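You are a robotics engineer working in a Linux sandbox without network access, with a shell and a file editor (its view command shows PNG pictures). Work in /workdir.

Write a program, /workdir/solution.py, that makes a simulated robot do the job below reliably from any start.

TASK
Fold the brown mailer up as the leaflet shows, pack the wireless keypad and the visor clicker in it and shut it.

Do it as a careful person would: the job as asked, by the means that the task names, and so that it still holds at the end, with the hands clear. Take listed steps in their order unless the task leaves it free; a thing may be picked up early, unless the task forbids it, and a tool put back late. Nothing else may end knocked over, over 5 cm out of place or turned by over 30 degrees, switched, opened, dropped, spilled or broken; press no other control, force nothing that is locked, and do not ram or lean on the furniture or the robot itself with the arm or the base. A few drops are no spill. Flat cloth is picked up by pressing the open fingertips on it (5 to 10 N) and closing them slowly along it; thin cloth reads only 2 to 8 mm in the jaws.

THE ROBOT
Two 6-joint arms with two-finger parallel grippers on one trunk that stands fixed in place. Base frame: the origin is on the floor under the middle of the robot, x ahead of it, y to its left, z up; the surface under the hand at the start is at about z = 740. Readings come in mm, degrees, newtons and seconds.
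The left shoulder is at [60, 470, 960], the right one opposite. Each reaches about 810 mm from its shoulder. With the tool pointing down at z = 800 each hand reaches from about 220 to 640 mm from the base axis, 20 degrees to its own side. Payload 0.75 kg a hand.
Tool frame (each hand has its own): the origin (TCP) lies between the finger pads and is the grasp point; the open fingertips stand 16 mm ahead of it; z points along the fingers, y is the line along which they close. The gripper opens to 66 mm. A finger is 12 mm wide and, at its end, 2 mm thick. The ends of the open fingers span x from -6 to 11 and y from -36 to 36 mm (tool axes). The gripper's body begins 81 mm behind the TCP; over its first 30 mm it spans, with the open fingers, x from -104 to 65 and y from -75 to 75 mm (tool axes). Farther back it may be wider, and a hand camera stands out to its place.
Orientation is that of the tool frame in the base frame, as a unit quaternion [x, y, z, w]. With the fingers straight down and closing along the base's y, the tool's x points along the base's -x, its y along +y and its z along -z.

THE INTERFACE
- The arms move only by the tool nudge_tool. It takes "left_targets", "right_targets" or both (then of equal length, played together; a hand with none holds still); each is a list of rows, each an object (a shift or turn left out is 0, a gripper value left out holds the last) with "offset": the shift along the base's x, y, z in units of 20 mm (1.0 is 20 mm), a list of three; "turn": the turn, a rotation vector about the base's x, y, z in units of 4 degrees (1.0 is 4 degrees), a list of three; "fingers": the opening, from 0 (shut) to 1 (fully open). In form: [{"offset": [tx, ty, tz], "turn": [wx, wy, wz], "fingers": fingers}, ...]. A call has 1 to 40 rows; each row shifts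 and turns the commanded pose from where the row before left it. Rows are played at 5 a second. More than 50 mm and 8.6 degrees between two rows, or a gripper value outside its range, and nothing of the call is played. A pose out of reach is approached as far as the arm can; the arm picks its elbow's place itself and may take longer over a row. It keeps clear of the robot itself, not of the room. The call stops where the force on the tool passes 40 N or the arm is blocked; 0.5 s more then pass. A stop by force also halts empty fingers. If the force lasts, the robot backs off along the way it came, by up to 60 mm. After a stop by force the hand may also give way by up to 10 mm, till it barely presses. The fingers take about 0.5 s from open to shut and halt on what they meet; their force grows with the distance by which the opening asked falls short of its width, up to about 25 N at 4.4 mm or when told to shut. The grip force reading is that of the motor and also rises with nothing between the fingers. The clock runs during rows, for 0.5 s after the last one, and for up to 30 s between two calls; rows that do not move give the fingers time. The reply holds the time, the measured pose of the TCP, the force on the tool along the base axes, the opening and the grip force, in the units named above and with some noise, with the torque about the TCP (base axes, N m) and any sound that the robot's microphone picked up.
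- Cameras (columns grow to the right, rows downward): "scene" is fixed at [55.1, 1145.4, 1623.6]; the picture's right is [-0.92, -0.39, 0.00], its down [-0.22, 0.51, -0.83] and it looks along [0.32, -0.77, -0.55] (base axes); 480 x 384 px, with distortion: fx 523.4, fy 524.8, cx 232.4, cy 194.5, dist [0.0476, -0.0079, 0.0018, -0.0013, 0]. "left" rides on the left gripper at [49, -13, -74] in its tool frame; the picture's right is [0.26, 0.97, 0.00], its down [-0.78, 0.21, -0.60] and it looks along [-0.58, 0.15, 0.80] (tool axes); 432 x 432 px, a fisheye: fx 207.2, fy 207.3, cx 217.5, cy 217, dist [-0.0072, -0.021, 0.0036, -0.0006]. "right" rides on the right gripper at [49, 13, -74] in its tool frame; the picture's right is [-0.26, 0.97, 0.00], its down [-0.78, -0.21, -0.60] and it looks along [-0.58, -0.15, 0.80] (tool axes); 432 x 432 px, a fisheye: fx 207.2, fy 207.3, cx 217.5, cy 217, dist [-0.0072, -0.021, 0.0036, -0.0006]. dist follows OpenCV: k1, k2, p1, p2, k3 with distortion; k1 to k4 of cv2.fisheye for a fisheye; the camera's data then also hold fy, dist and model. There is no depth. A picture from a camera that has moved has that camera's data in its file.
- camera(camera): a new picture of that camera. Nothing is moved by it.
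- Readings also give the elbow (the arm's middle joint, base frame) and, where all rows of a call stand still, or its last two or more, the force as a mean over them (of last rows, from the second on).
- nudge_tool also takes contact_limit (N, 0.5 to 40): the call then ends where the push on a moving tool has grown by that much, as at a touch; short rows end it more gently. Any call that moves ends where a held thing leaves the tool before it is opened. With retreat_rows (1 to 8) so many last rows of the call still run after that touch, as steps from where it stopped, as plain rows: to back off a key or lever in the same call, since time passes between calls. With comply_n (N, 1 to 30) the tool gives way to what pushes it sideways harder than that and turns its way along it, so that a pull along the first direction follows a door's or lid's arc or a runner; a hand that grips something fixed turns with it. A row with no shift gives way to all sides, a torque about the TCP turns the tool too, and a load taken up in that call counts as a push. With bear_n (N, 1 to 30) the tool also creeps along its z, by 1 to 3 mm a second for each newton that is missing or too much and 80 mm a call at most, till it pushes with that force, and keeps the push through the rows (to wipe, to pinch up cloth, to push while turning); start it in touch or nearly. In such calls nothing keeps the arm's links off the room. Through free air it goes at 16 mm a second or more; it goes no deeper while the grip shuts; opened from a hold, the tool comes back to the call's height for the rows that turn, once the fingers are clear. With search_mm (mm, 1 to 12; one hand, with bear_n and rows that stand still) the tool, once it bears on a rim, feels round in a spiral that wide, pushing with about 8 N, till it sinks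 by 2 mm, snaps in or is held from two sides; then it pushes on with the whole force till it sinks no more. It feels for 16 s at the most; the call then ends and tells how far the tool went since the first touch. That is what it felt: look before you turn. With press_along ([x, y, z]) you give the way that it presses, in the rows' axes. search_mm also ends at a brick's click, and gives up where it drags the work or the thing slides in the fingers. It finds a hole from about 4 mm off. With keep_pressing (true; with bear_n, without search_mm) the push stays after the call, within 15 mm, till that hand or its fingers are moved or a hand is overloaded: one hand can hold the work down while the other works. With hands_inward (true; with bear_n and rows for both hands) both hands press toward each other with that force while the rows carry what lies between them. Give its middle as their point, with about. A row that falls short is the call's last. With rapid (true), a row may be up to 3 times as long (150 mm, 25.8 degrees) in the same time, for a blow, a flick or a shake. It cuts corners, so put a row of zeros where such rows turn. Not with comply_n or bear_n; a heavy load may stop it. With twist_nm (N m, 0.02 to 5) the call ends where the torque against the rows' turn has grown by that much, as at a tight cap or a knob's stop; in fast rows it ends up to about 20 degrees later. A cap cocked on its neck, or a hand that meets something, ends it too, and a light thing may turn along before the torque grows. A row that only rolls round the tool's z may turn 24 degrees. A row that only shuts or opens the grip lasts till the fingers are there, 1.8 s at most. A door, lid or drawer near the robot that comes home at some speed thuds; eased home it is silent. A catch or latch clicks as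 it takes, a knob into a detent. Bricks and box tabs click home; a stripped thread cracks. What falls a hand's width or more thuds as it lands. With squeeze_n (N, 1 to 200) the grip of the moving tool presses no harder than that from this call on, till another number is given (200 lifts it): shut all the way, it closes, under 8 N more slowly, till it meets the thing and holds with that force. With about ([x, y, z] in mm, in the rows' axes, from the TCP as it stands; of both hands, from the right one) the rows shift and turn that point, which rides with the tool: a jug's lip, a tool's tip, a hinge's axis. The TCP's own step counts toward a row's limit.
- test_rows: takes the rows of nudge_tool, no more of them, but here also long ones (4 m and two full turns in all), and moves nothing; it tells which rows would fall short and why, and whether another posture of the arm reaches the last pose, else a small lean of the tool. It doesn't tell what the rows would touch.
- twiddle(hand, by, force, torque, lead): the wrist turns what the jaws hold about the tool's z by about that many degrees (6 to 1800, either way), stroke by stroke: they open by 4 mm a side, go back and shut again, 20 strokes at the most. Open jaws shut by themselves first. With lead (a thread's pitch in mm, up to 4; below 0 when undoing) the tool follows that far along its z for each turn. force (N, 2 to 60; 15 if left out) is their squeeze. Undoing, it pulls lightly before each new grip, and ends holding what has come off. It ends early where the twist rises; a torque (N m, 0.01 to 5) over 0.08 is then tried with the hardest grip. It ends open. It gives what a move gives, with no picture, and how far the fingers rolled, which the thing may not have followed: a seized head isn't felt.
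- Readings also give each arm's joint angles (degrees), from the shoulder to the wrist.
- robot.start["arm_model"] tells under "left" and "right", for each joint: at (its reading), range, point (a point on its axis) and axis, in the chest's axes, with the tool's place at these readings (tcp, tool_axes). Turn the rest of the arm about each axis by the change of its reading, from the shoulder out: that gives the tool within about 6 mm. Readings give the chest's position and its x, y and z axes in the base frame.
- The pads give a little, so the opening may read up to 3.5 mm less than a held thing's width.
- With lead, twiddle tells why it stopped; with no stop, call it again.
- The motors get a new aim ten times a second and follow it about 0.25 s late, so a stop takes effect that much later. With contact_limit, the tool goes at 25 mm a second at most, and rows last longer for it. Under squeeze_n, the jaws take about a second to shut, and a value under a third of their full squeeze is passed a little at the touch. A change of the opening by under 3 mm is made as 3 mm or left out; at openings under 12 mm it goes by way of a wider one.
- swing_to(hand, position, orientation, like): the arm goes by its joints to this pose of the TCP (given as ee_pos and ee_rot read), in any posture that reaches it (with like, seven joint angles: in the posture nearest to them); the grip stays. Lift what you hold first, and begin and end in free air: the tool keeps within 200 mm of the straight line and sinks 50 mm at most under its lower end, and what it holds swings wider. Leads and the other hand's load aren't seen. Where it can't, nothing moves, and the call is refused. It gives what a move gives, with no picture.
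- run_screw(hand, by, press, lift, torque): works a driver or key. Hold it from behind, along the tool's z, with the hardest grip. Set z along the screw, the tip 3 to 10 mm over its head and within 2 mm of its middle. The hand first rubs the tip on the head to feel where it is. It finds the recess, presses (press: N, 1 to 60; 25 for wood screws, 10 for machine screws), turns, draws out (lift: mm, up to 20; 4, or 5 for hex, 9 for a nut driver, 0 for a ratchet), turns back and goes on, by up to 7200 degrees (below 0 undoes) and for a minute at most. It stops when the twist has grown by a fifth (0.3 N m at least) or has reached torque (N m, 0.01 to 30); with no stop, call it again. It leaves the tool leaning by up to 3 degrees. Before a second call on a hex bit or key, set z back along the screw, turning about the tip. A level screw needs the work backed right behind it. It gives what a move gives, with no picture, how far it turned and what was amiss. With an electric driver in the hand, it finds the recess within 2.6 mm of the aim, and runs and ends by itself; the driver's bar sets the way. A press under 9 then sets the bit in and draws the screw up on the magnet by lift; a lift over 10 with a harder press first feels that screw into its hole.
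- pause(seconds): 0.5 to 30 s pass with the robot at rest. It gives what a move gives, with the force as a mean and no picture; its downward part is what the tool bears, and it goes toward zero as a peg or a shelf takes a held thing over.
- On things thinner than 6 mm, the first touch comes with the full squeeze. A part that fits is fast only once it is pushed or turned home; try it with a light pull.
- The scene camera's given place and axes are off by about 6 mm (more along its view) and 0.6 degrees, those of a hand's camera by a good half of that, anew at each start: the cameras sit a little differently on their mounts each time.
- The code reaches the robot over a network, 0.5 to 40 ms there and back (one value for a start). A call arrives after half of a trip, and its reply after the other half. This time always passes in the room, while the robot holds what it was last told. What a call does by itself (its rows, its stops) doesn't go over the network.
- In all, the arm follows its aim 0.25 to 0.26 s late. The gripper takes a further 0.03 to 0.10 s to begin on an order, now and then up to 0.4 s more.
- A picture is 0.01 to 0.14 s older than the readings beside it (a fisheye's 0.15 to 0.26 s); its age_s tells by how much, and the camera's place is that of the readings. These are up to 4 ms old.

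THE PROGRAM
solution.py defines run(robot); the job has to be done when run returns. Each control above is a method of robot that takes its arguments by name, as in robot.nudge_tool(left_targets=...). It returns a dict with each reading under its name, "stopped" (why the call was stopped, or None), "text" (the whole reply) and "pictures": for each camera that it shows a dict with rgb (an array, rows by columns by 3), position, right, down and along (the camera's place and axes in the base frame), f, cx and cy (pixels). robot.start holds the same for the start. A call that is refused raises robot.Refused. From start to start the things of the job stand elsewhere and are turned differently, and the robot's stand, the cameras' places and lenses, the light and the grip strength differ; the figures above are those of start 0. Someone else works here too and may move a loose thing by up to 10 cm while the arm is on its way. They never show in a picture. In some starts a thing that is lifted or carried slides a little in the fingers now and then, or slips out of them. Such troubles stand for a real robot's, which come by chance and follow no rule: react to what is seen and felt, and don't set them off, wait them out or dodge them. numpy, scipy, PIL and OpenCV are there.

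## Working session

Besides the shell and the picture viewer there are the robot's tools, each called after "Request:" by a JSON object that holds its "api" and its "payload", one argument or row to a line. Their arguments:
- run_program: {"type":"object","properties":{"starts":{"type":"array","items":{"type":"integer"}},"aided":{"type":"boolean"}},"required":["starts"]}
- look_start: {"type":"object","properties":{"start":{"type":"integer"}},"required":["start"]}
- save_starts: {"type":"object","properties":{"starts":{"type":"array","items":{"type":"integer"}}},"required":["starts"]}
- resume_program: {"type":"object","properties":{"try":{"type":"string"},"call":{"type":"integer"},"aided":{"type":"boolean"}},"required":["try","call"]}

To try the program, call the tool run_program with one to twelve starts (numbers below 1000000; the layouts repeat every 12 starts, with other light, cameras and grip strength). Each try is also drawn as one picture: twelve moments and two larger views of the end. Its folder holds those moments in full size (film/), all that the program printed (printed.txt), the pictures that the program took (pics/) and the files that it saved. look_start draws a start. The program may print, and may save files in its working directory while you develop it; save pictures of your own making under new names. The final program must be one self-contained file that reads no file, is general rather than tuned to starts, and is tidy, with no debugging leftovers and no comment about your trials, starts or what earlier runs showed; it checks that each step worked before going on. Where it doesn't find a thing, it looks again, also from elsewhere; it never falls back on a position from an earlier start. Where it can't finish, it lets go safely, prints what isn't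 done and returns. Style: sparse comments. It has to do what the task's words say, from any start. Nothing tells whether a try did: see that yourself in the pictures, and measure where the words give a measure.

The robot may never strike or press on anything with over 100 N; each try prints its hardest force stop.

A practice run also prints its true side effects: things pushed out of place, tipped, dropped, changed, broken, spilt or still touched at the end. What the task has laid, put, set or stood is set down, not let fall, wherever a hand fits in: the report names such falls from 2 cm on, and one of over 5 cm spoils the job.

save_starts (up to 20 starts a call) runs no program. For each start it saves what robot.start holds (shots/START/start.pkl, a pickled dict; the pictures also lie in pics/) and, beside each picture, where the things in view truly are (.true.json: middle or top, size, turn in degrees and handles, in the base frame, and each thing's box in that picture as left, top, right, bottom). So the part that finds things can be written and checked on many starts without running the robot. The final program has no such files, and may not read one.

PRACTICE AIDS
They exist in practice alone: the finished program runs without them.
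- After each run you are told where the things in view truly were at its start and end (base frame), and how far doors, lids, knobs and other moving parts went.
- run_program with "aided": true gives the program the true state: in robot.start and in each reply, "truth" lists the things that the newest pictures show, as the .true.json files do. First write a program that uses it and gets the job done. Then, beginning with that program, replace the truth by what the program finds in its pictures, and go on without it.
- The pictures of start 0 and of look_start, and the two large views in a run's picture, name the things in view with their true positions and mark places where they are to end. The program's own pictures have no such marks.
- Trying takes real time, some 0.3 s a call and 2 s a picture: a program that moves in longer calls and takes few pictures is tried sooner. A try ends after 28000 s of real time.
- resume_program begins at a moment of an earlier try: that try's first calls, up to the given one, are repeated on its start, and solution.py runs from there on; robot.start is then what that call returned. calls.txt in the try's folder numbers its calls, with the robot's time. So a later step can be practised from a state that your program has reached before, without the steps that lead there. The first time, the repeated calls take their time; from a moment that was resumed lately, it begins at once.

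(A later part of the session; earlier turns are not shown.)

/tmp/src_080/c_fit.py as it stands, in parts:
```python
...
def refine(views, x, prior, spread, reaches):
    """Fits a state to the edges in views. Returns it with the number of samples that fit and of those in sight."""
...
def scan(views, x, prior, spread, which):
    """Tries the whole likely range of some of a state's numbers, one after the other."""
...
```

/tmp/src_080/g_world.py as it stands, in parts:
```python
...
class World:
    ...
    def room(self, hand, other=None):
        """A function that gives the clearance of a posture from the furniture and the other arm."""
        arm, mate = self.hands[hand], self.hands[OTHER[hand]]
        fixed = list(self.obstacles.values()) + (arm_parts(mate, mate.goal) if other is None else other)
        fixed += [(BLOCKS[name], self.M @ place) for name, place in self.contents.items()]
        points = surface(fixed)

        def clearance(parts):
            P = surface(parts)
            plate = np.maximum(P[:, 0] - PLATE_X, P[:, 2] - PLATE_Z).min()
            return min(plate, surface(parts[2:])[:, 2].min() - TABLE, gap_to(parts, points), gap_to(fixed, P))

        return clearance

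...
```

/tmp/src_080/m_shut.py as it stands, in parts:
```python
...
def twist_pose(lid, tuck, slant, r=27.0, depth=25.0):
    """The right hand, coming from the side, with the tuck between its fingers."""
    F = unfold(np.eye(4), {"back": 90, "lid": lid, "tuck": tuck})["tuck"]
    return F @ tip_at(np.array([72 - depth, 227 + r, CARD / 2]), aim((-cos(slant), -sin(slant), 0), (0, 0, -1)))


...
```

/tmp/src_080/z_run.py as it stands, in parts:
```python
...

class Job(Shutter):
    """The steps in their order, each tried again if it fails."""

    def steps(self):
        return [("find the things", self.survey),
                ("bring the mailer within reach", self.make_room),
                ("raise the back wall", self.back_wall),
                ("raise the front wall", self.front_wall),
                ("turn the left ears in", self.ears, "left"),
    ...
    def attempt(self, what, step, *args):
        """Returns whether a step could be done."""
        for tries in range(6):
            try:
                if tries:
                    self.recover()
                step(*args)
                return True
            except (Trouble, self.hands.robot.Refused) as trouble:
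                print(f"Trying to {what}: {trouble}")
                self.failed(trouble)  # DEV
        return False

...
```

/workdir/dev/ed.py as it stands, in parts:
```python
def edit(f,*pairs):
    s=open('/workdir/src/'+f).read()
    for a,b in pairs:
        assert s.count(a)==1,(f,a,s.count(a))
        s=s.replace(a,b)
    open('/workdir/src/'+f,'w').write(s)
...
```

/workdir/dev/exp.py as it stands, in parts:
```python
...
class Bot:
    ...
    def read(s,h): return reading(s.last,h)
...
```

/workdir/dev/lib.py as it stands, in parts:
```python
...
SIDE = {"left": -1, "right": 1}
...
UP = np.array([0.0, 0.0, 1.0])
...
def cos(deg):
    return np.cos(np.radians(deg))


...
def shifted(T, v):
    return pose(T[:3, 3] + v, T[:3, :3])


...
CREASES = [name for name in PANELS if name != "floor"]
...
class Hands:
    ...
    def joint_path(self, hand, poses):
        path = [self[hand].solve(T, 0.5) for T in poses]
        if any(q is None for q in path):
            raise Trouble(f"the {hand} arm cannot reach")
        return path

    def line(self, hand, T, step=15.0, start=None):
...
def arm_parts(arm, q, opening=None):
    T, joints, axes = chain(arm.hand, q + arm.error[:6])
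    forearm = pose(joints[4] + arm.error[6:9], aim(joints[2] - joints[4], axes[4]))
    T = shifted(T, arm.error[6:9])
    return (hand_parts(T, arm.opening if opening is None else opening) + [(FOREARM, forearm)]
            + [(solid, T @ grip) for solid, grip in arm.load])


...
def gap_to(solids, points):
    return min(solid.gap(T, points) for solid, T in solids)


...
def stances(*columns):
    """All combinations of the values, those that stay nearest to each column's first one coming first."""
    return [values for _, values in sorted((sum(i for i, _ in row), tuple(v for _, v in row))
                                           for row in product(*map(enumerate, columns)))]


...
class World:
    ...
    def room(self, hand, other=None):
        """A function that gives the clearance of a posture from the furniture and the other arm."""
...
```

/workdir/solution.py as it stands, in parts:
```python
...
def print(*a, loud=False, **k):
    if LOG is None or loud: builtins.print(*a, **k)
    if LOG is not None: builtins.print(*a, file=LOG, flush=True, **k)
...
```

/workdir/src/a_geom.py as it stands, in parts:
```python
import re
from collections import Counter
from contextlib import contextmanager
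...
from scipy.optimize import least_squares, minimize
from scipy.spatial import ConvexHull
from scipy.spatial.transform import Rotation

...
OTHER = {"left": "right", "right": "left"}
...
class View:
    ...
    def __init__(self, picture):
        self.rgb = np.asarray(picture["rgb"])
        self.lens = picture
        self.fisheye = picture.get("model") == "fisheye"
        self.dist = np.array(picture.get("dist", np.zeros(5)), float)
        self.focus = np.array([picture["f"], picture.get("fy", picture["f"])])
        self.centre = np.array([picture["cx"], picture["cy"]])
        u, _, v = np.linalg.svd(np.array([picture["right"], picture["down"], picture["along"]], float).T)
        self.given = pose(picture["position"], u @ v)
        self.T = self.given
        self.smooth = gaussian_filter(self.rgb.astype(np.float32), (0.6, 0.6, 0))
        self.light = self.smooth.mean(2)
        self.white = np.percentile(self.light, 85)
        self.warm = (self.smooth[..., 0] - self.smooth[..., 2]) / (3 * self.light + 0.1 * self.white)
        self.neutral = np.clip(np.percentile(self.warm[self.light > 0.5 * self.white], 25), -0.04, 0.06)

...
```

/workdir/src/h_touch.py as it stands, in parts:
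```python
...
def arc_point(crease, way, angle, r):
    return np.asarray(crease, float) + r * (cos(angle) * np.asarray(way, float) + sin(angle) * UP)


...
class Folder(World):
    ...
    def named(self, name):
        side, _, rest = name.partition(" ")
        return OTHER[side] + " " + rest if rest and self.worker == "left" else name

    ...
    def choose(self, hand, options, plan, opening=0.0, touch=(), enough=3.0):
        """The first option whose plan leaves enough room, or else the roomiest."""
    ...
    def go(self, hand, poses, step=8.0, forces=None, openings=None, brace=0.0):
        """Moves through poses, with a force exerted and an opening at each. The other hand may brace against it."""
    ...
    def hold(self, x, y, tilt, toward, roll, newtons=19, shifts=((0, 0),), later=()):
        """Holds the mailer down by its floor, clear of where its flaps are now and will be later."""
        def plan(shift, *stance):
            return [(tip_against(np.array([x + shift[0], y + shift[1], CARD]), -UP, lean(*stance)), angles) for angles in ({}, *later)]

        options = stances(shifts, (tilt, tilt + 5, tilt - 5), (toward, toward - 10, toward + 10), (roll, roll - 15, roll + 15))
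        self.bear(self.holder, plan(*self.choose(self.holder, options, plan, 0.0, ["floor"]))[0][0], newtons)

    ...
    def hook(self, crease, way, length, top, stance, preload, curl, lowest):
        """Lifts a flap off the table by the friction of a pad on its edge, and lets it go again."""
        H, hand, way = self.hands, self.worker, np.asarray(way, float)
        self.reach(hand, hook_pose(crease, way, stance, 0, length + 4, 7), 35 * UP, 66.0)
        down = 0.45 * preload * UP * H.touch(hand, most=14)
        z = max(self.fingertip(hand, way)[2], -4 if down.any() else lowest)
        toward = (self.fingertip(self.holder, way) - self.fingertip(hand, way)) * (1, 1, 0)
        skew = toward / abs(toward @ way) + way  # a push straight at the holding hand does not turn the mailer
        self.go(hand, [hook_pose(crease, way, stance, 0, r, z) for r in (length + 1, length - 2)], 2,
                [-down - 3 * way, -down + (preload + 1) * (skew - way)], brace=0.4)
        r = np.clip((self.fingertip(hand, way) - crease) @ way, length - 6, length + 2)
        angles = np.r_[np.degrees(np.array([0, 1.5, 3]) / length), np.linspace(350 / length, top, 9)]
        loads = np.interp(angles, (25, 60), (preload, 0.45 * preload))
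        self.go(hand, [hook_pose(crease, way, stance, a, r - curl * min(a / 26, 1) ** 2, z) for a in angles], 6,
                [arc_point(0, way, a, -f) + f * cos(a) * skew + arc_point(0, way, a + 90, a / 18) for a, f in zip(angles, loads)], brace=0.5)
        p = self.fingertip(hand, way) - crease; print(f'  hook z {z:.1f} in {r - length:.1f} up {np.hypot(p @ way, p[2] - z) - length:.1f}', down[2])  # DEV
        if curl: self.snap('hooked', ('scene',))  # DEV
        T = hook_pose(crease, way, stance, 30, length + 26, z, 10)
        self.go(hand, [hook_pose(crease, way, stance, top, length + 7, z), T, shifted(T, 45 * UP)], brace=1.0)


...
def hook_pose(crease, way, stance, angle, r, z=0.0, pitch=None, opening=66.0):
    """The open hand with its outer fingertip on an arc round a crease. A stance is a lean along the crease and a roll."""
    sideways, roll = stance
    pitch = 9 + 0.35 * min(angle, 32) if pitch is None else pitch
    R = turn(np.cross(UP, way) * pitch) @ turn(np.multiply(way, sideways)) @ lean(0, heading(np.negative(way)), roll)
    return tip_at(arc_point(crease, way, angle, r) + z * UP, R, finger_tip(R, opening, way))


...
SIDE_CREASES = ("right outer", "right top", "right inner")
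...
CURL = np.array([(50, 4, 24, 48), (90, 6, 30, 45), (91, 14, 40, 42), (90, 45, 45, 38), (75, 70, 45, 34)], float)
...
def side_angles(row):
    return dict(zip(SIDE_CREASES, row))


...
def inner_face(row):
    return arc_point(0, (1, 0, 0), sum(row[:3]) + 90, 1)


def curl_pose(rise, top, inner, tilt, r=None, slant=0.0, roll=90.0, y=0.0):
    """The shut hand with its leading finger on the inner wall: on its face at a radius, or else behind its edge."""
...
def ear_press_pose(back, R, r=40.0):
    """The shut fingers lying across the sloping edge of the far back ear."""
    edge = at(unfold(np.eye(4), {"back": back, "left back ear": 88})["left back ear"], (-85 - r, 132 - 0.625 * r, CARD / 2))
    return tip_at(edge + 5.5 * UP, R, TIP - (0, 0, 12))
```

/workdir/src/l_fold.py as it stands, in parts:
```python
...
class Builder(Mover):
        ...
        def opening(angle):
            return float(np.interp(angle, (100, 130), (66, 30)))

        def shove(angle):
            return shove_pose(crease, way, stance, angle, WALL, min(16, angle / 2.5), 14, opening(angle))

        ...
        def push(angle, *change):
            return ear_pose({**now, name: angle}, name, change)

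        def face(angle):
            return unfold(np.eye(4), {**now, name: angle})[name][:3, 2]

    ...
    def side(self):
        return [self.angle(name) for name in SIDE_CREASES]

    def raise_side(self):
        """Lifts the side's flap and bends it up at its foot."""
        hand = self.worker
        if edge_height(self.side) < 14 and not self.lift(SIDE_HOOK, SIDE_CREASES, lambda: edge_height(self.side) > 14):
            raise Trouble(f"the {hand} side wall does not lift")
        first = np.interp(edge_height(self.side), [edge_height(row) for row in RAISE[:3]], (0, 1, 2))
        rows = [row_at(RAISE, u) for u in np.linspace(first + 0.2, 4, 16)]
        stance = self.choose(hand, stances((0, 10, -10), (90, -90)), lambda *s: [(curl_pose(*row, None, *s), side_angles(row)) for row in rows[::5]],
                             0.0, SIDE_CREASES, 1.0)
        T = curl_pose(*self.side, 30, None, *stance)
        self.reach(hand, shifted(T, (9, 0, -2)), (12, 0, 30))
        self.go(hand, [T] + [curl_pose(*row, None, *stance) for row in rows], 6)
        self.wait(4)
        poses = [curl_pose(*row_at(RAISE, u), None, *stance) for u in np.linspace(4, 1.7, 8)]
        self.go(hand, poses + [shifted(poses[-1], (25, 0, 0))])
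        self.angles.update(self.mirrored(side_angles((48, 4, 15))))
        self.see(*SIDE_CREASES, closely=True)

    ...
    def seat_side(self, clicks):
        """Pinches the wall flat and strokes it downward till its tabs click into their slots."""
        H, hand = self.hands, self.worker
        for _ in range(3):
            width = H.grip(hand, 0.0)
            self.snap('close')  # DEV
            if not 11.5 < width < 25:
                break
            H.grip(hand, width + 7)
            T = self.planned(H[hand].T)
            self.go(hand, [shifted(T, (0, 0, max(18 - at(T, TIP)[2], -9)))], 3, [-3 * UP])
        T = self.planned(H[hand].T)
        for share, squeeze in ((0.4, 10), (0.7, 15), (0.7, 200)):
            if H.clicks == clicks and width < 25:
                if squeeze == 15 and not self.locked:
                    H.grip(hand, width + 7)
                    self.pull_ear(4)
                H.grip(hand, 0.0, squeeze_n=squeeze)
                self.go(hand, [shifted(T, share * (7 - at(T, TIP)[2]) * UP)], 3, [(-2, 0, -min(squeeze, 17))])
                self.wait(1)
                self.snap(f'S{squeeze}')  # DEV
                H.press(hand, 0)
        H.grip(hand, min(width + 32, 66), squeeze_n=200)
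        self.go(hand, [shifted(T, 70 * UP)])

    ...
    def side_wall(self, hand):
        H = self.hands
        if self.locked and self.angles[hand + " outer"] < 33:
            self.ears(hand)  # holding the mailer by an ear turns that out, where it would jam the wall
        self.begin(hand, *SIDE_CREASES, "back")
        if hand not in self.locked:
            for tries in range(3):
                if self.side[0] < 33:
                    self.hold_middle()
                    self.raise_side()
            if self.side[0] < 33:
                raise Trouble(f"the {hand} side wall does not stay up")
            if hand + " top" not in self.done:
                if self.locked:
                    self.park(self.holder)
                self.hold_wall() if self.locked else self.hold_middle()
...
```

```bash
cd /workdir; cp -r src /tmp/src_081; cat > dev/final.py <<'E'
# builds the tidy solution.py
import glob,ast,re,sys
s=''.join(open(f).read() for f in sorted(glob.glob('/workdir/src/*.py')))
s=''.join(l for l in s.splitlines(True) if not l.rstrip().endswith('# DEV'))
tree=ast.parse(s)
names=[n.id for n in ast.walk(tree) if isinstance(n,ast.Name) and isinstance(n.ctx,ast.Load)]+[n.attr for n in ast.walk(tree) if isinstance(n,ast.Attribute) and isinstance(n.ctx,ast.Load)]
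for n in ast.walk(tree):
    if isinstance(n,(ast.FunctionDef,ast.ClassDef)) and n.name not in names and not n.name.startswith('__'): print('unused def',n.name)
    if isinstance(n,ast.Name) and isinstance(n.ctx,ast.Store) and n.id not in names and n.id!='_': print('unused name',n.id,n.lineno)
    if isinstance(n,ast.Attribute) and isinstance(n.ctx,ast.Store) and n.attr not in names: print('unused attr',n.attr,n.lineno)
    if isinstance(n,(ast.Import,ast.ImportFrom)):
        for a in n.names:
            if (a.asname or a.name) not in names: print('unused import',a.name)
    if isinstance(n,ast.FunctionDef):
        loads={m.id for m in ast.walk(n) if isinstance(m,ast.Name) and isinstance(m.ctx,ast.Load)}
        for m in ast.walk(n):
            if isinstance(m,ast.Name) and isinstance(m.ctx,ast.Store) and m.id not in loads and m.id!='_': print('unused local',n.name,m.id)
        for a in n.args.args:
            if a.arg not in loads and a.arg not in('self','_'): print('unused arg',n.name,a.arg)
print('lines',s.count('\n'),'longest',max(map(len,s.splitlines())),'over 140:',sum(len(l)>140 for l in s.splitlines()))
open(sys.argv[1] if len(sys.argv)>1 else '/workdir/solution.py','w').write(s)
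E
python3 dev/final.py /tmp/final.py; grep -n "DEV\|truth\|snap" /tmp/final.py; cat src/e_calib.py; sed -n 1,29p src/b_model.py
```

```text
unused local room arm
unused local side_wall tries
unused attr lens 151
lines 2507 longest 153 over 140: 17


# ------------------------------------------------------------- calibration

def calibrate(hands, views, place):
    """Fits both arms' errors, and the flat blank's place, to views of it. Returns the place and the residual."""
    data = []
    for view in views:
        index, lift, found, way = [a[::3] for a in view.matches]
        data.append((view, RIM_POINT[index] + lift[:, None] * UP, found, way))

    def misses(x):
        errors = dict(zip(HANDS, x[:30].reshape(2, 15)))
        out = [x[:30] / np.tile(Arm.SPREAD, 2), (x[30:] - place) / 50]
        for view, P, found, way in data:
            T = hands.camera_pose(view, errors[view.camera])
            e = ((view.project(at(on_table(*x[30:]), P), T) - found) * way).sum(1)
            out.append(0.7 * e / (1 + (e / 2) ** 2) ** 0.25)
        return np.concatenate(out)

    x = least_squares(misses, np.concatenate([hands[h].error for h in HANDS] + [place]), max_nfev=12).x
    for h, error in zip(HANDS, x[:30].reshape(2, 15)):
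        hands[h].error = error
    return x[30:], np.sqrt(np.mean(misses(x)[len(x):] ** 2))


def viewpoints(arm, M, count, allowed):
    """Postures with well spread wrist angles whose camera sees the blank."""
    rng, found = np.random.default_rng(1), []
    for _ in range(2500):
        R = turn(rng.uniform(0, 45) * rot(2, rng.uniform(0, 360))[0]) @ rot(2, rng.uniform(0, 360)) @ DOWN
        sight = R @ (-0.75, -0.15 * SIDE[arm.hand], 0.64)
        if sight[2] > -0.7:
            continue
        eye = at(M, (rng.uniform(-40, 40), rng.uniform(10, 70), 0)) + sight / sight[2] * rng.uniform(180, 250)
        T = pose(eye - R @ (49, 0, -74), R)
        q = arm.solve(T, 7)
        if q is not None and abs(q[3]) < 75 and T[2, 3] > 850 and 260 < T[0, 3] < 440 and at(T, (0, 0, -200))[0] > 190:
            found.append(q)
    found = np.array([q for q in found[:400] if allowed(q)] + [PARK])
    chosen = [found[np.abs(found - np.median(found, 0)).sum(1).argmin()]]
    for _ in range(count - 1):
        gaps = norm((found[:, None] - np.array(chosen)) * (2, 2, 1.5, 1, 1.3, 0.5), axis=2).min(1)
        chosen.append(found[gaps.argmax()])
    return sorted(chosen, key=lambda q: q[5])


# -------------------------------------------------------------- the mailer
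# Its frame lies on the table under the middle of the floor panel: x to the right, y toward the lid.

CARD = 3.0
HALF_X, HALF_Y, WALL = 88.5, 56.5, 61.0


def both_halves(half):
    return half + [(-x, y) for x, y in reversed(half)]


def blank():
    """Panel name: parent, a point of its crease, the way it lies from there, its outline."""
    panels = {
        "floor": (None, (0, 0), (0, 1), both_halves([(88.5, -56.5), (88.5, 56.5)])),
        "front": ("floor", (0, -56.5), (0, -1), both_halves([(85, -117.3), (85, -56.5)])),
        "back": ("floor", (0, 56.5), (0, 1), both_halves([(85, 56.5), (85, 117.5)])),
        "lid": ("back", (0, 117.5), (0, 1), both_halves([(77, 117.5), (77, 227)])),
        "tuck": ("lid", (0, 227), (0, 1), both_halves([(72, 227), (72, 264), (69.5, 273), (63, 279.5), (54, 282)])),
    }
    ear = [(85, 59), (133, 59), (137, 63), (137, 99.5), (113, 114.5), (85, 114.5)]
    wing = [(77, 120), (90, 123), (102, 130), (112, 139.5), (121, 151.5), (128, 166), (128, 202.5), (77, 221.5)]
    for hand, s in SIDE.items():
        for name, parent, x, outline in (
                ("front ear", "front", 85, [(x, -y) for x, y in reversed(ear)]),
                ("back ear", "back", 85, ear),
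                ("outer", "floor", 88.5, [(88.5, -57.7), (149.3, -57.7), (149.3, 57.7), (88.5, 57.7)]),
```

```bash
cd /workdir; cat src/c_fit.py; sed -n 1,75p src/f_shape.py
```

```text
# ------------------------------------------------- fitting it to pictures

def rim_now(frames, index, lift):
    F = np.array([frames[name] for name in PANELS])[RIM_PANEL[index]]
    return np.einsum("nij,nj->ni", F[:, :3, :3], RIM_POINT[index] + lift[:, None] * UP) + F[:, :3, 3]


def contours(view, frames):
    """The rim samples that hide something: number, face, pixel, outward way in the picture, and whether they hide card."""
    index, eye = np.arange(len(RIM_PANEL)), view.T[:3, 3]
    R = np.array([frames[name][:3, :3] for name in PANELS])[RIM_PANEL]
    P = rim_now(frames, index, np.zeros(len(index)))
    out, face = np.einsum("nij,nj->ni", R, RIM_OUT), R[:, :, 2]
    sight = unit(P - eye)
    across = unit(np.cross(sight, np.cross(face, out)))
    across *= np.sign((across * out).sum(1))[:, None]
    lift = CARD / 2 * np.where(ON_LABEL, -1, np.sign((across * face).sum(1)))
    P = P + lift[:, None] * face
    far = norm(P - eye, axis=1)
    beside = unit(P + across * (3.5 * far / view.focus[0] + 1.5)[:, None] - eye)
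    pixel = view.project(P)
    along = unit(view.project(P + 0.5 * np.cross(face, out)) - pixel)
    way = along[:, ::-1] * (1, -1)
    way *= np.sign(((view.project(P + 0.5 * across) - pixel) * way).sum(1))[:, None]
    behind = cast(frames, eye, beside)[0] - far
    facing = (sight * face).sum(1)
    ok = np.where(ON_LABEL, (behind > -8) & (facing > 0.25), (behind > 14) & (np.abs(facing) > 0.15)) & view.inside(pixel, 5)
    return index[ok], lift[ok], pixel[ok], way[ok], (np.isfinite(behind) & ~ON_LABEL)[ok]


def match_edges(view, frames, reach, inner=False):
    """Seeks the step from brown to not brown near each contour sample; against card, a step in brightness will do."""
    index, lift, pixel, way, on_card = contours(view, frames)
    steps = np.arange(-reach - 2, reach + 2.1, 0.5)
    line = pixel[:, None] + way[:, None] * steps[:, None]
    warm, light = view.sample(view.warm, line), view.sample(view.light, line)
    brown = warm > view.neutral + 0.06
    lit = view.inside(line) & (light > np.where(brown, 0.12, 0.36) * view.white)
    shade = 0.3 * np.log(light + 0.1 * view.white)
    slope = np.where(on_card[:, None], np.abs(shade[:, 3:-5] - shade[:, 5:-3]), warm[:, 3:-5] - warm[:, 5:-3])
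    step = np.where(on_card[:, None], 2.5 * slope * brown[:, :-8] * brown[:, 8:] * inner, warm[:, :-8] - warm[:, 8:])
    step = (step > 0.045) & lit[:, :-8] & lit[:, 8:]
    k = np.clip((step * slope * (1 - 0.4 * (steps[4:-4] / reach) ** 2)).argmax(1), 1, slope.shape[1] - 2)
    i = np.arange(len(k))
    a, b, c = slope[i, k - 1], slope[i, k], slope[i, k + 1]
    offset = steps[k + 4] + 0.25 * np.clip((a - c) / np.minimum(a - 2 * b + c, -1e-9), -1, 1)
    ok = step[i, k]
    seen = lit[:, len(steps) // 2 - 4] & lit[:, len(steps) // 2 + 4] & (inner | ~on_card)
    return index[ok], lift[ok], (pixel + way * offset[:, None])[ok], way[ok], int(seen.sum())


def locate_camera(view, frames, reach=28):
    """Moves the view's camera till the mailer's outline fits. Returns the number and share of samples that do."""
    for r in [r for r in (28, 20, 12, 6) if r <= reach] + [3, 2]:
        index, lift, found, way, seen = match_edges(view, frames, r)
        if len(index) < 40:
            return 0, 0.0
        P = rim_now(frames, index, lift)
        fit = least_squares(lambda x: ((view.project(P, view.T @ small(x)) - found) * way).sum(1),
                            np.zeros(6), loss="cauchy", f_scale=max(0.5, r / 6), max_nfev=12)
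        view.T = view.T @ small(fit.x)
    good = np.abs(fit.fun) < 1
    view.matches = index[good], lift[good], found[good], way[good]
    return int(good.sum()), good.sum() / max(seen, 1)


# A state is the mailer's x, y and yaw, followed by the angles of its creases.

def hangs_on(panel, crease):
    return panel == crease or panel != "floor" and hangs_on(PANELS[panel][0], crease)


TURNS_WITH = np.array([[hangs_on(panel, crease) for crease in CREASES] for panel in PANELS])
LEAST = np.array([-np.inf] * 3 + [-70 if "ear" in name else -3 for name in CREASES])
OUTLINES = [np.c_[P, np.full(len(P), CARD / 2)] for P in (np.linspace(o, np.roll(o, -1, 0), 1 + 12 // len(o), False, axis=1).reshape(-1, 2)
                                                           for _, _, _, o in PANELS.values())]


def state_frames(x):
    return unfold(on_table(*x[:3]), dict(zip(CREASES, x[3:])))


def refine(views, x, prior, spread, reaches):
    """Fits a state to the edges in views. Returns it with the number of samples that fit and of those in sight."""
    for reach in reaches:
        frames, rows, misses, seen = state_frames(x), [], [], 0
        hinges = np.array([x[:3] * (1, 1, 0)] + [at(frames[name], PANELS[name][1]) for name in CREASES])
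        axes = np.radians([UP] + [frames[name][:3, :3] @ np.cross(PANELS[name][2], UP) for name in CREASES])
        for view in views:
            index, lift, found, way, count = match_edges(view, frames, reach, reach < 7)
            P = rim_now(frames, index, lift)
            miss = ((view.project(P + np.tri(4, 3, -1)[:, None] * (1 - np.tri(4, 3, -2))[:, None]) - found) * way).sum(2)
            slope = (miss[1:] - miss[0]).T
            turns = np.einsum("ni,nki->nk", slope, np.cross(axes, P[:, None] - hinges))
            rows.append(np.c_[slope[:, :2], turns[:, 0], turns[:, 1:] * TURNS_WITH[RIM_PANEL[index]]])
            misses.append(miss[0])
            seen += count
        J, miss, step = np.vstack(rows), np.concatenate(misses), np.zeros(len(x))
        for _ in range(5):
            weight = 0.25 / (1 + ((miss + J @ step) / max(0.8, reach / 4)) ** 2)
            step = -np.linalg.solve(J.T * weight @ J + np.diag(spread ** -2.0), J.T * weight @ miss + (x - prior) / spread ** 2)
        x = np.maximum(x + step, LEAST)
    return x, int((np.abs(miss + J @ step) < 1.5).sum()), seen


def agreement(views, x):
    """How much of what is brown a state covers, less what it covers that is plainly not."""
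    frames = state_frames(x)
    P, total = np.vstack([at(frames[name], outline) for name, outline in zip(PANELS, OUTLINES)]), 0.0
    for view in views:
        cover = np.zeros(view.evidence.shape, np.uint8)
        for outline in np.split(np.int32(8 * view.project(P)), np.cumsum([len(o) for o in OUTLINES])[:-1]):
            cv2.fillPoly(cover, [outline], 1, shift=4)
        if at(inv(frames["lid"]), view.T[:3, 3])[2] < 0:
            cv2.fillPoly(cover, [np.int32(8 * view.project(at(frames["lid"], np.c_[LABEL, np.zeros(4)])))], 0, shift=4)
        total += view.evidence[cover > 0].sum()
    return total


def scan(views, x, prior, spread, which):
    """Tries the whole likely range of some of a state's numbers, one after the other."""
    for k in which:
        values = np.r_[x[k], prior[k] + spread[k] * np.linspace(-2.5, 2.5, 19)]
        trials = np.tile(x, (len(values), 1))
        trials[:, k] = np.maximum(values, LEAST[k])
        x = max(trials, key=lambda t: agreement(views, t) - 8 * ((t[k] - prior[k]) / spread[k]) ** 2)
    return x


def fit_mailer(views, priors, spread):
    """The state that fits views best, starting from each of some guesses, and the share of edge samples that it explains."""
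    wide = [k for k in range(3, len(spread)) if spread[k] > 7]
    which = [0, 1, 2] * 2 * bool(spread[0] > 7) + wide + [0, 1, 2] + wide
    fits = [refine(views, x, prior, spread, (12, 8, 5, 3, 2)) for prior in priors for x in (prior, scan(views, prior, prior, spread, which))]
    x, good, seen = max(fits, key=lambda fit: agreement(views, fit[0]) + 3 * fit[1])
    return x, good / max(seen, 60)


# ------------------------------------------------------- the hand's shape

class Solid:
    """A convex body, from slices (z, x from, x to, y from, y to)."""

    def __init__(self, *slices, step=15.0):
        rings = np.array([[(a, c, z), (b, c, z), (b, d, z), (a, d, z)] for z, a, b, c, d in slices], float)
        self.slices, corners = slices, rings.reshape(-1, 3)
        self.low, self.high = corners.min(0), corners.max(0)
        self.planes = np.unique(ConvexHull(corners).equations.round(3), axis=0)
        edges = [*zip(corners, np.roll(rings, 1, 1).reshape(-1, 3)), *zip(corners[:-4], corners[4:])]
        self.points = np.unique(np.vstack([np.linspace(a, b, int(norm(b - a) / step) + 2) for a, b in edges]), axis=0)

    def gap(self, T, points):
        """The least distance to the points, up to FAR."""
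        P = (points - T[:3, 3]) @ T[:3, :3]
        P = P[((P > self.low - FAR) & (P < self.high + FAR)).all(1)]
        return (P @ self.planes[:, :3].T + self.planes[:, 3]).max(1, initial=-np.inf).min(initial=FAR)


FAR = 30.0
FINGER = Solid((16, -3, 8, 0, 2), (0, -6.5, 11.5, 0, 8.5), (-25, -15.5, 21, 0, 18), (-52, -26, 31.5, 1, 26),
               (-73, -17, 25, 3, 25), step=8.0)
BODY = [Solid((-72, -14, 25, -76, 76), (-101, -14, 25, -76, 76)),
        Solid((-72, 25, 62, -24, 24), (-83, 25, 67, -24, 24), (-93, 25, 60, -24, 24)),
        Solid((-80, -37, 20, -20, 20), (-135, -37, 20, -22, 22), (-230, -30, 30, -32, 32)),
        Solid((-98, -112, -106, -23, 23), (-120, -123, -37, -23, 23), (-143, -78, -37, -23, 23))]
FOREARM = Solid((0, -32, 32, -35, 35), (330, -32, 32, -35, 35), step=25.0)
TIP = np.array([2.5, 0, 16])


def hand_parts(T, opening):
    """The hand's solids with their poses; the two fingers come first."""
    return [(FINGER, T @ pose((0, s * opening / 2, 0), np.diag([1.0, s, 1]))) for s in (1, -1)] + [(b, T) for b in BODY]


def arm_parts(arm, q, opening=None):
    T, joints, axes = chain(arm.hand, q + arm.error[:6])
    forearm = pose(joints[4] + arm.error[6:9], aim(joints[2] - joints[4], axes[4]))
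    T = shifted(T, arm.error[6:9])
    return (hand_parts(T, arm.opening if opening is None else opening) + [(FOREARM, forearm)]
            + [(solid, T @ grip) for solid, grip in arm.load])


def surface(solids):
    return np.vstack([at(T, solid.points) for solid, T in solids])


def gap_to(solids, points):
    return min(solid.gap(T, points) for solid, T in solids)


def gap_between(A, B):
    return min(gap_to(A, surface(B)), gap_to(B, surface(A)))


def card_samples(step=8.0):
    rows = {}
    for k, (name, (_, _, _, outline)) in enumerate(PANELS.items()):
        low, high = outline.min(0), outline.max(0)
        grid = np.stack(np.meshgrid(*[np.arange(a + 3, b, step) for a, b in zip(low, high)]), -1).reshape(-1, 2)
        xy = np.vstack([grid[depth_in(outline, grid) > 2], outline, RIM_POINT[RIM_PANEL == k, :2]])
        rows[name] = np.c_[xy, np.full(len(xy), CARD / 2)]
    return rows


CARD_POINTS = card_samples()


def card_points(frames, without=()):
    return np.vstack([at(frames[name], P) for name, P in CARD_POINTS.items() if name not in without])
```

```bash
cd /workdir; sed -n 5,24p runs/080_start123/log.txt | cut -c1-170; awk '$1>=96 && $1<=103' runs/080_start123/forces.txt | cut -c1-150; grep -m3 -A1 "^slide" runs/079_start111/log.txt | cut -c1-150; grep -m1 ODD runs/079_start111/log.txt | cut -c1-100; for d in runs/080_*; do awk -v d=$d '/slide/{for(i=1;i<=NF;i++) if($i=="w"&&$(i-1)>m) m=$(i-1)} END{printf "%s:%s ",substr(d,15),m}' $d/forces.txt; done
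```

```text
MARK 0 call 72 t 144 cpu 24
spot [370.   8.] -91.0
blank [343.5 -72.3] -140.8 scene 273 0.9
item clicker [ 510.1  -22.7 -139.3] 0.43
item keypad [ 362.  -358.2 -100.9] 0.55
slide [-70. -10.   3.] [112.  85.   3.] (0, 0)
  [102] ODD stopped in row 17 (right hand): the force on the tool passed its limit at 40 N (the readings are from after the stop); the commanded pose is now the measured 
Trying to bring the mailer within reach: a hand is blocked
   ^ at 102 ['make_room', 'slide', 'run', 'send', 'play', 'lose_track']
[105] failed: box=359,8,-108 | r tip [-26.8  86.3   5.5] aim [-26.8  86.3   5.5] F [-8.5  1.9  2.4] w 0.9
spot [370.   8.] -91.0
blank [360.1   0.9] -108.3 scene 292 0.95
item clicker [519.9 -37.6  62.2] 0.3
item keypad [ 361.8 -358.2 -100.9] 0.55
slide [-70. -10.   3.] [125.   0.   3.] (0, 0)
  slid [array([ 0.3,  2.6, -0.4]), array([-0. ,  0.7, -0.3])]
blank [373.    9.2] -92.3 scene 291 0.94
item clicker [548.5 262.9 103. ] 0.38
item keypad [ 361.9 -358.7 -101.4] 0.55
[165] make_room: box=368,14,-92 Rtop=1 | saw  0.74  
96 209 nudge r [390.4  -6.1 756.6] F [ 0.2 -1.4 16.3] 16 w 0.0 | [ 309.2 -208.8  766.1] F [ 0.3  1.  -0.9] 1 w 0.0 bear>reach>settle>send>play
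97 210 nudge r [390.4  -6.1 756.6] F [ 1.4 -1.9 17.5] 18 w 0.0 | [ 309.8 -209.   764.6] F [-1.1 -2.4  2.8] 4 w 0.0 touch>follow>run>send>play
98 210 nudge r [390.4  -6.1 756.6] F [ 0.8 -2.1 16.8] 17 w 0.0 | [ 309.5 -209.4  763.5] F [-1.5 -1.2  3.7] 4 w 0.0 touch>follow>run>send>play
99 211 nudge r [390.4  -6.1 756.6] F [ 0.4 -3.5 16.3] 17 w 0.0 | [ 309.8 -209.3  762.1] F [-2.1 -2.8  7.4] 8 w 0.0 touch>follow>run>send>play
100 212 nudge r [390.5  -6.  756.6] F [ 0.5 -3.5 15.8] 16 w 0.0 | [ 310.  -209.3  761.8] F [-4.6 -6.4 13.9] 16 w 0.0 touch>follow>run>send>play
101 213 nudge r [390.4  -6.1 756.6] F [ 1.1 -3.  16.1] 16 w 0.0 | [ 310.  -209.3  761.4] F [-0.7  2.4 19.9] 20 w 0.0 slide>bear>press>send>play
102 217 nudge lr [343.3  89.6 756.8] F [ 7.1 -1.4  4. ] 8 w 0.0 | [ 416.2 -120.   762.7] F [7.8 3.9 2.4] 9 w 0.9 make_room>slide>run>send>play
slide [-70. -10.   3.] [112.  85.   3.] (0, 0)
  [104] ODD stopped in row 14 (right hand): the force on the tool passed its limit at 40 N (the readings are from after the stop); the commanded pose 
--
slide [-70. -10.   3.] [125.   0.   3.] (0, 1)
  slid [array([ 2.4,  4.8, -0.5]), array([ 0.8,  1.4, -0.3])]
--
slide [-112.   85.    3.] [125.   0.   3.] (0, 0)
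  slid [array([-2.3,  1.3, -6.4]), array([ 1.1, -4.1, -0.4])]
  [104] ODD stopped in row 14 (right hand): the force on the tool passed its limit at 40 N (the read
120:26 121:25 122:23 123:25 124:24 125:25 126:29 127:26 128:23 129:25 130:25 131:29 
```

```bash
cd /workdir; cat > /tmp/e.py <<'E'
exec(open('dev/ed.py').read())
edit('a_geom.py',
("import re\nfrom collections",'''"""Folds a roll-end mailer with two arms, packs a keypad and a clicker in it and shuts it.

A model of the blank is fitted to the pictures before and after each fold. One hand holds while the other bends.
Lengths are in millimetres, angles in degrees and forces in newtons.
"""
import re
from collections'''),
("        self.lens = picture\n","        self.lens = picture  # DEV\n"),
("from scipy.spatial import ConvexHull\n","from scipy.spatial import ConvexHull, QhullError\n"))
edit('g_world.py',("        arm, mate = self.hands[hand], self.hands[OTHER[hand]]\n        fixed","        mate = self.hands[OTHER[hand]]\n        fixed"))
edit('l_fold.py',("            for tries in range(3):\n                if self.side[0] < 33:","            for _ in range(3):\n                if self.side[0] < 33:"))
edit('z_run.py',("except (Trouble, self.hands.robot.Refused) as trouble:","except (Trouble, self.hands.robot.Refused, *FAILED_FITS) as trouble:"),
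("class Job(Shutter):","FAILED_FITS = ValueError, IndexError, QhullError  # raised where the pictures hold too little to fit a model to\n\n\nclass Job(Shutter):"))
E
python3 /tmp/e.py; python3 dev/final.py /tmp/final.py; awk 'length>140{print NR": "$0}' /tmp/final.py; python3 -c "import scipy;print(scipy.__version__)"; grep -n "other" src/g_world.py; grep -n "room(.*, " src/*.py | grep "self.room" 
```

```text
lines 2514 longest 153 over 140: 17
421:     fits = [refine(views, x, prior, spread, (12, 8, 5, 3, 2)) for prior in priors for x in (prior, scan(views, prior, prior, spread, which))]
1122:                 [arc_point(0, way, a, -f) + f * cos(a) * skew + arc_point(0, way, a + 90, a / 18) for a, f in zip(angles, loads)], brace=0.5)
1244:                     + [(x, y, *key) for x in (-12.5, 0, 12.5) for y in (26.7, 11.7, -3.3, -18.3) for key in ((10, 11, 0.22), (4.5, 6.5, 0.75))])}
1543:         views, creases = self.views(closely), np.array([0.3 if name in fixed else doubt if self.named(name) in free else 3.0 for name in CREASES])
1614:             short = np.maximum([(20 - card) / 4, (10 - arms) / 18, (16 - hand) / 5, (45 - walls) / 15, (30 - fork) / 15, (36 - elbow) / 5], 0)
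1962:             self.go(hand, [shove(a) for a in forth], 8, [arc_point(0, way, a + 90, min(a / 20, 6)) for a in forth], [opening(a) for a in forth])
1964:             self.go(hand, [shove(a) for a in back] + [hook_pose(crease, way, stance, 75, 85, pitch=15)], 8, None, [opening(a) for a in back] + [66])
1981:             return [(shifted(push(first, *change), back - 7 * face(first)), {})] + [(push(a, *change), {name: a}) for a in (first, 50, 100, 142)]
2023:         stance = self.choose(hand, stances((0, 10, -10), (90, -90)), lambda *s: [(curl_pose(*row, None, *s), side_angles(row)) for row in rows[::5]],
2037:         stance = self.choose(hand, stances((0, 10, -10), (90, -90)), lambda *s: [(curl_pose(*row, 15, *s), side_angles(row)) for row in CURL],
2041:         self.go(hand, [curl_pose(*row, 15, *stance) for row in rows], 4, [inner_face(row) * (4 if i < 4 else 9) for i, row in enumerate(rows)])
2057:         self.go(hand, [shifted(ear_press_pose(a, R), sunk) for a in np.linspace(first, 82.5, 8)], 4, [-f * UP for f in np.linspace(6, 12, 8)])
2080:             steps = [(shove_pose((HALF_X, -8, 0), (1, 0, 0), (12, -90), a, WALL + 6, 12 + (90 - a) / 7, 12), 66.0) for a in np.linspace(rise - 9, 92, 8)]
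2304:             self.hold(*place, 16, [(SIDE[hand] * x, y) for x, y in ((0, 0), (6, -3), (-5, 6), (13, -8))], [{"tuck": 116}] * ("tuck" in creases))
2313:         slant, = self.choose(hand, stances((25, 18, 32, 10)), lambda s: [(twist_pose(0, a, s), {"tuck": a}) for a in (first, 60, top)], 3.0, ["tuck"])
2347:             return [(shifted(push(first, *change), back - 9 * face(first)), {})] + [(push(a, *change), {name: a}) for a in (first, 50, 100, top)]
2462:             return -np.inf if any(q is None for q in path) else sum(min(room(p), gap_to(p, card)) for p in (arm_parts(arm, q) for q in path))
1.16.1
24:    def room(self, hand, other=None):
25:        """A function that gives the clearance of a posture from the furniture and the other arm."""
27:        fixed = list(self.obstacles.values()) + (arm_parts(mate, mate.goal) if other is None else other)
107:                link = next((other for other in theirs[:1] + theirs[:0:-1][:5] if free(via, other[-1])), None)
src/g_world.py:40:        arm, room, card = self.hands[hand], self.room(hand), card_points(self.frames())
src/g_world.py:50:        arm, room, card = self.hands[hand], self.room(hand), card_points(self.frames())
src/h_touch.py:49:        arm, room, worst, last = self.hands[hand], room or self.room(hand), FAR, None
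src/h_touch.py:62:        room, best, most = self.room(hand), None, -7.0
src/k_move.py:84:            room, offers[h] = self.room(h, []), []
src/k_move.py:157:        arm, room, card = self.hands[hand], self.room(hand), card_points(self.frames())
src/z_run.py:34:        room, card, T, length = self.room(hand), card_points(self.frames()), arm.target, 70 if pinching else 50
```

```bash
cd /workdir; cat > /tmp/e.py <<'E'
exec(open('dev/ed.py').read())
edit('c_fit.py',("    fits = [refine(views, x, prior, spread, (12, 8, 5, 3, 2)) for prior in priors for x in (prior, scan(views, prior, prior, spread, which))]",
"    fits = [refine(views, x, prior, spread, (12, 8, 5, 3, 2))\n            for prior in priors for x in (prior, scan(views, prior, prior, spread, which))]"))
edit('h_touch.py',("""        self.go(hand, [hook_pose(crease, way, stance, a, r - curl * min(a / 26, 1) ** 2, z) for a in angles], 6,
                [arc_point(0, way, a, -f) + f * cos(a) * skew + arc_point(0, way, a + 90, a / 18) for a, f in zip(angles, loads)], brace=0.5)
""","""        forces = [arc_point(0, way, a, -f) + f * cos(a) * skew + arc_point(0, way, a + 90, a / 18) for a, f in zip(angles, loads)]
        self.go(hand, [hook_pose(crease, way, stance, a, r - curl * min(a / 26, 1) ** 2, z) for a in angles], 6, forces, brace=0.5)
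"""))
edit('i_find.py',("for y in (26.7, 11.7, -3.3, -18.3) for key in","for y in (26.7, 11.7, -3.3, -18.3)\n                       for key in"))
edit('j_look.py',("""        views, creases = self.views(closely), np.array([0.3 if name in fixed else doubt if self.named(name) in free else 3.0 for name in CREASES])
""","""        creases = np.array([0.3 if name in fixed else doubt if self.named(name) in free else 3.0 for name in CREASES])
        views = self.views(closely)
"""))
edit('k_move.py',("""            short = np.maximum([(20 - card) / 4, (10 - arms) / 18, (16 - hand) / 5, (45 - walls) / 15, (30 - fork) / 15, (36 - elbow) / 5], 0)
            return (short ** 2).sum()""","""            short = [(20 - card) / 4, (10 - arms) / 18, (16 - hand) / 5, (45 - walls) / 15, (30 - fork) / 15, (36 - elbow) / 5]
            return (np.maximum(short, 0) ** 2).sum()"""))
edit('l_fold.py',
("""            self.go(hand, [shove(a) for a in forth], 8, [arc_point(0, way, a + 90, min(a / 20, 6)) for a in forth], [opening(a) for a in forth])
""","""            self.go(hand, [shove(a) for a in forth], 8, [arc_point(0, way, a + 90, min(a / 20, 6)) for a in forth],
                    [opening(a) for a in forth])
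"""),
("pitch=15)], 8, None, [opening(a) for a in back] + [66])","pitch=15)], 8, None,\n                    [opening(a) for a in back] + [66])"),
("""            return [(shifted(push(first, *change), back - 7 * face(first)), {})] + [(push(a, *change), {name: a}) for a in (first, 50, 100, 142)]
""","""            return ([(shifted(push(first, *change), back - 7 * face(first)), {})]
                    + [(push(a, *change), {name: a}) for a in (first, 50, 100, 142)])
"""),
("""        stance = self.choose(hand, stances((0, 10, -10), (90, -90)), lambda *s: [(curl_pose(*row, None, *s), side_angles(row)) for row in rows[::5]],
                             0.0, SIDE_CREASES, 1.0)
""","""        stance = self.curl_stance(rows[::5], None)
"""),
("""        stance = self.choose(hand, stances((0, 10, -10), (90, -90)), lambda *s: [(curl_pose(*row, 15, *s), side_angles(row)) for row in CURL],
                             0.0, SIDE_CREASES, 1.0)
""","""        stance = self.curl_stance(CURL, 15)
"""),
("""    def raise_side(self):""","""    def curl_stance(self, rows, r):
        def plan(*stance):
            return [(curl_pose(*row, r, *stance), side_angles(row)) for row in rows]

        return self.choose(self.worker, stances((0, 10, -10), (90, -90)), plan, 0.0, SIDE_CREASES, 1.0)

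    def raise_side(self):"""),
("""        self.go(hand, [curl_pose(*row, 15, *stance) for row in rows], 4, [inner_face(row) * (4 if i < 4 else 9) for i, row in enumerate(rows)])
""","""        forces = [inner_face(row) * (4 if i < 4 else 9) for i, row in enumerate(rows)]
        self.go(hand, [curl_pose(*row, 15, *stance) for row in rows], 4, forces)
"""),
("""        self.go(hand, [shifted(ear_press_pose(a, R), sunk) for a in np.linspace(first, 82.5, 8)], 4, [-f * UP for f in np.linspace(6, 12, 8)])
""","""        poses = [shifted(ear_press_pose(a, R), sunk) for a in np.linspace(first, 82.5, 8)]
        self.go(hand, poses, 4, [-f * UP for f in np.linspace(6, 12, 8)])
"""),
("12 + (90 - a) / 7, 12), 66.0) for a in np.linspace(rise - 9, 92, 8)]","12 + (90 - a) / 7, 12), 66.0)\n                     for a in np.linspace(rise - 9, 92, 8)]"))
edit('m_shut.py',
("""            self.hold(*place, 16, [(SIDE[hand] * x, y) for x, y in ((0, 0), (6, -3), (-5, 6), (13, -8))], [{"tuck": 116}] * ("tuck" in creases))
""","""            shifts = [(SIDE[hand] * x, y) for x, y in ((0, 0), (6, -3), (-5, 6), (13, -8))]
            self.hold(*place, 16, shifts, [{"tuck": 116}] * ("tuck" in creases))
"""),
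("""        slant, = self.choose(hand, stances((25, 18, 32, 10)), lambda s: [(twist_pose(0, a, s), {"tuck": a}) for a in (first, 60, top)], 3.0, ["tuck"])
""","""        slant, = self.choose(hand, stances((25, 18, 32, 10)), lambda s: [(twist_pose(0, a, s), {"tuck": a}) for a in (first, 60, top)],
                             3.0, ["tuck"])
"""),
("""            return [(shifted(push(first, *change), back - 9 * face(first)), {})] + [(push(a, *change), {name: a}) for a in (first, 50, 100, top)]
""","""            return ([(shifted(push(first, *change), back - 9 * face(first)), {})]
                    + [(push(a, *change), {name: a}) for a in (first, 50, 100, top)])
"""))
edit('z_run.py',("""            return -np.inf if any(q is None for q in path) else sum(min(room(p), gap_to(p, card)) for p in (arm_parts(arm, q) for q in path))
""","""            if any(q is None for q in path):
                return -np.inf
            return sum(min(room(parts), gap_to(parts, card)) for parts in (arm_parts(arm, q) for q in path))
"""))
E
python3 /tmp/e.py; python3 dev/final.py /tmp/final.py; python3 dev/mk.py; (timeout 280 python3 dev/dry.py 80 120,122,128 | grep -E "ok=False|NEAR|Trying|Error|14 shut" | cut -c1-160) ; python3 dev/mk.py dev/x.py
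```

```text
lines 2532 longest 139 over 140: 0
-- 14 shut the lid ok=True t=1137 calls=495 pics=116 cpu=9.3
-- 14 shut the lid ok=True t=1159 calls=502 pics=117 cpu=8.4
-- 14 shut the lid ok=True t=1157 calls=495 pics=116 cpu=9.5
```

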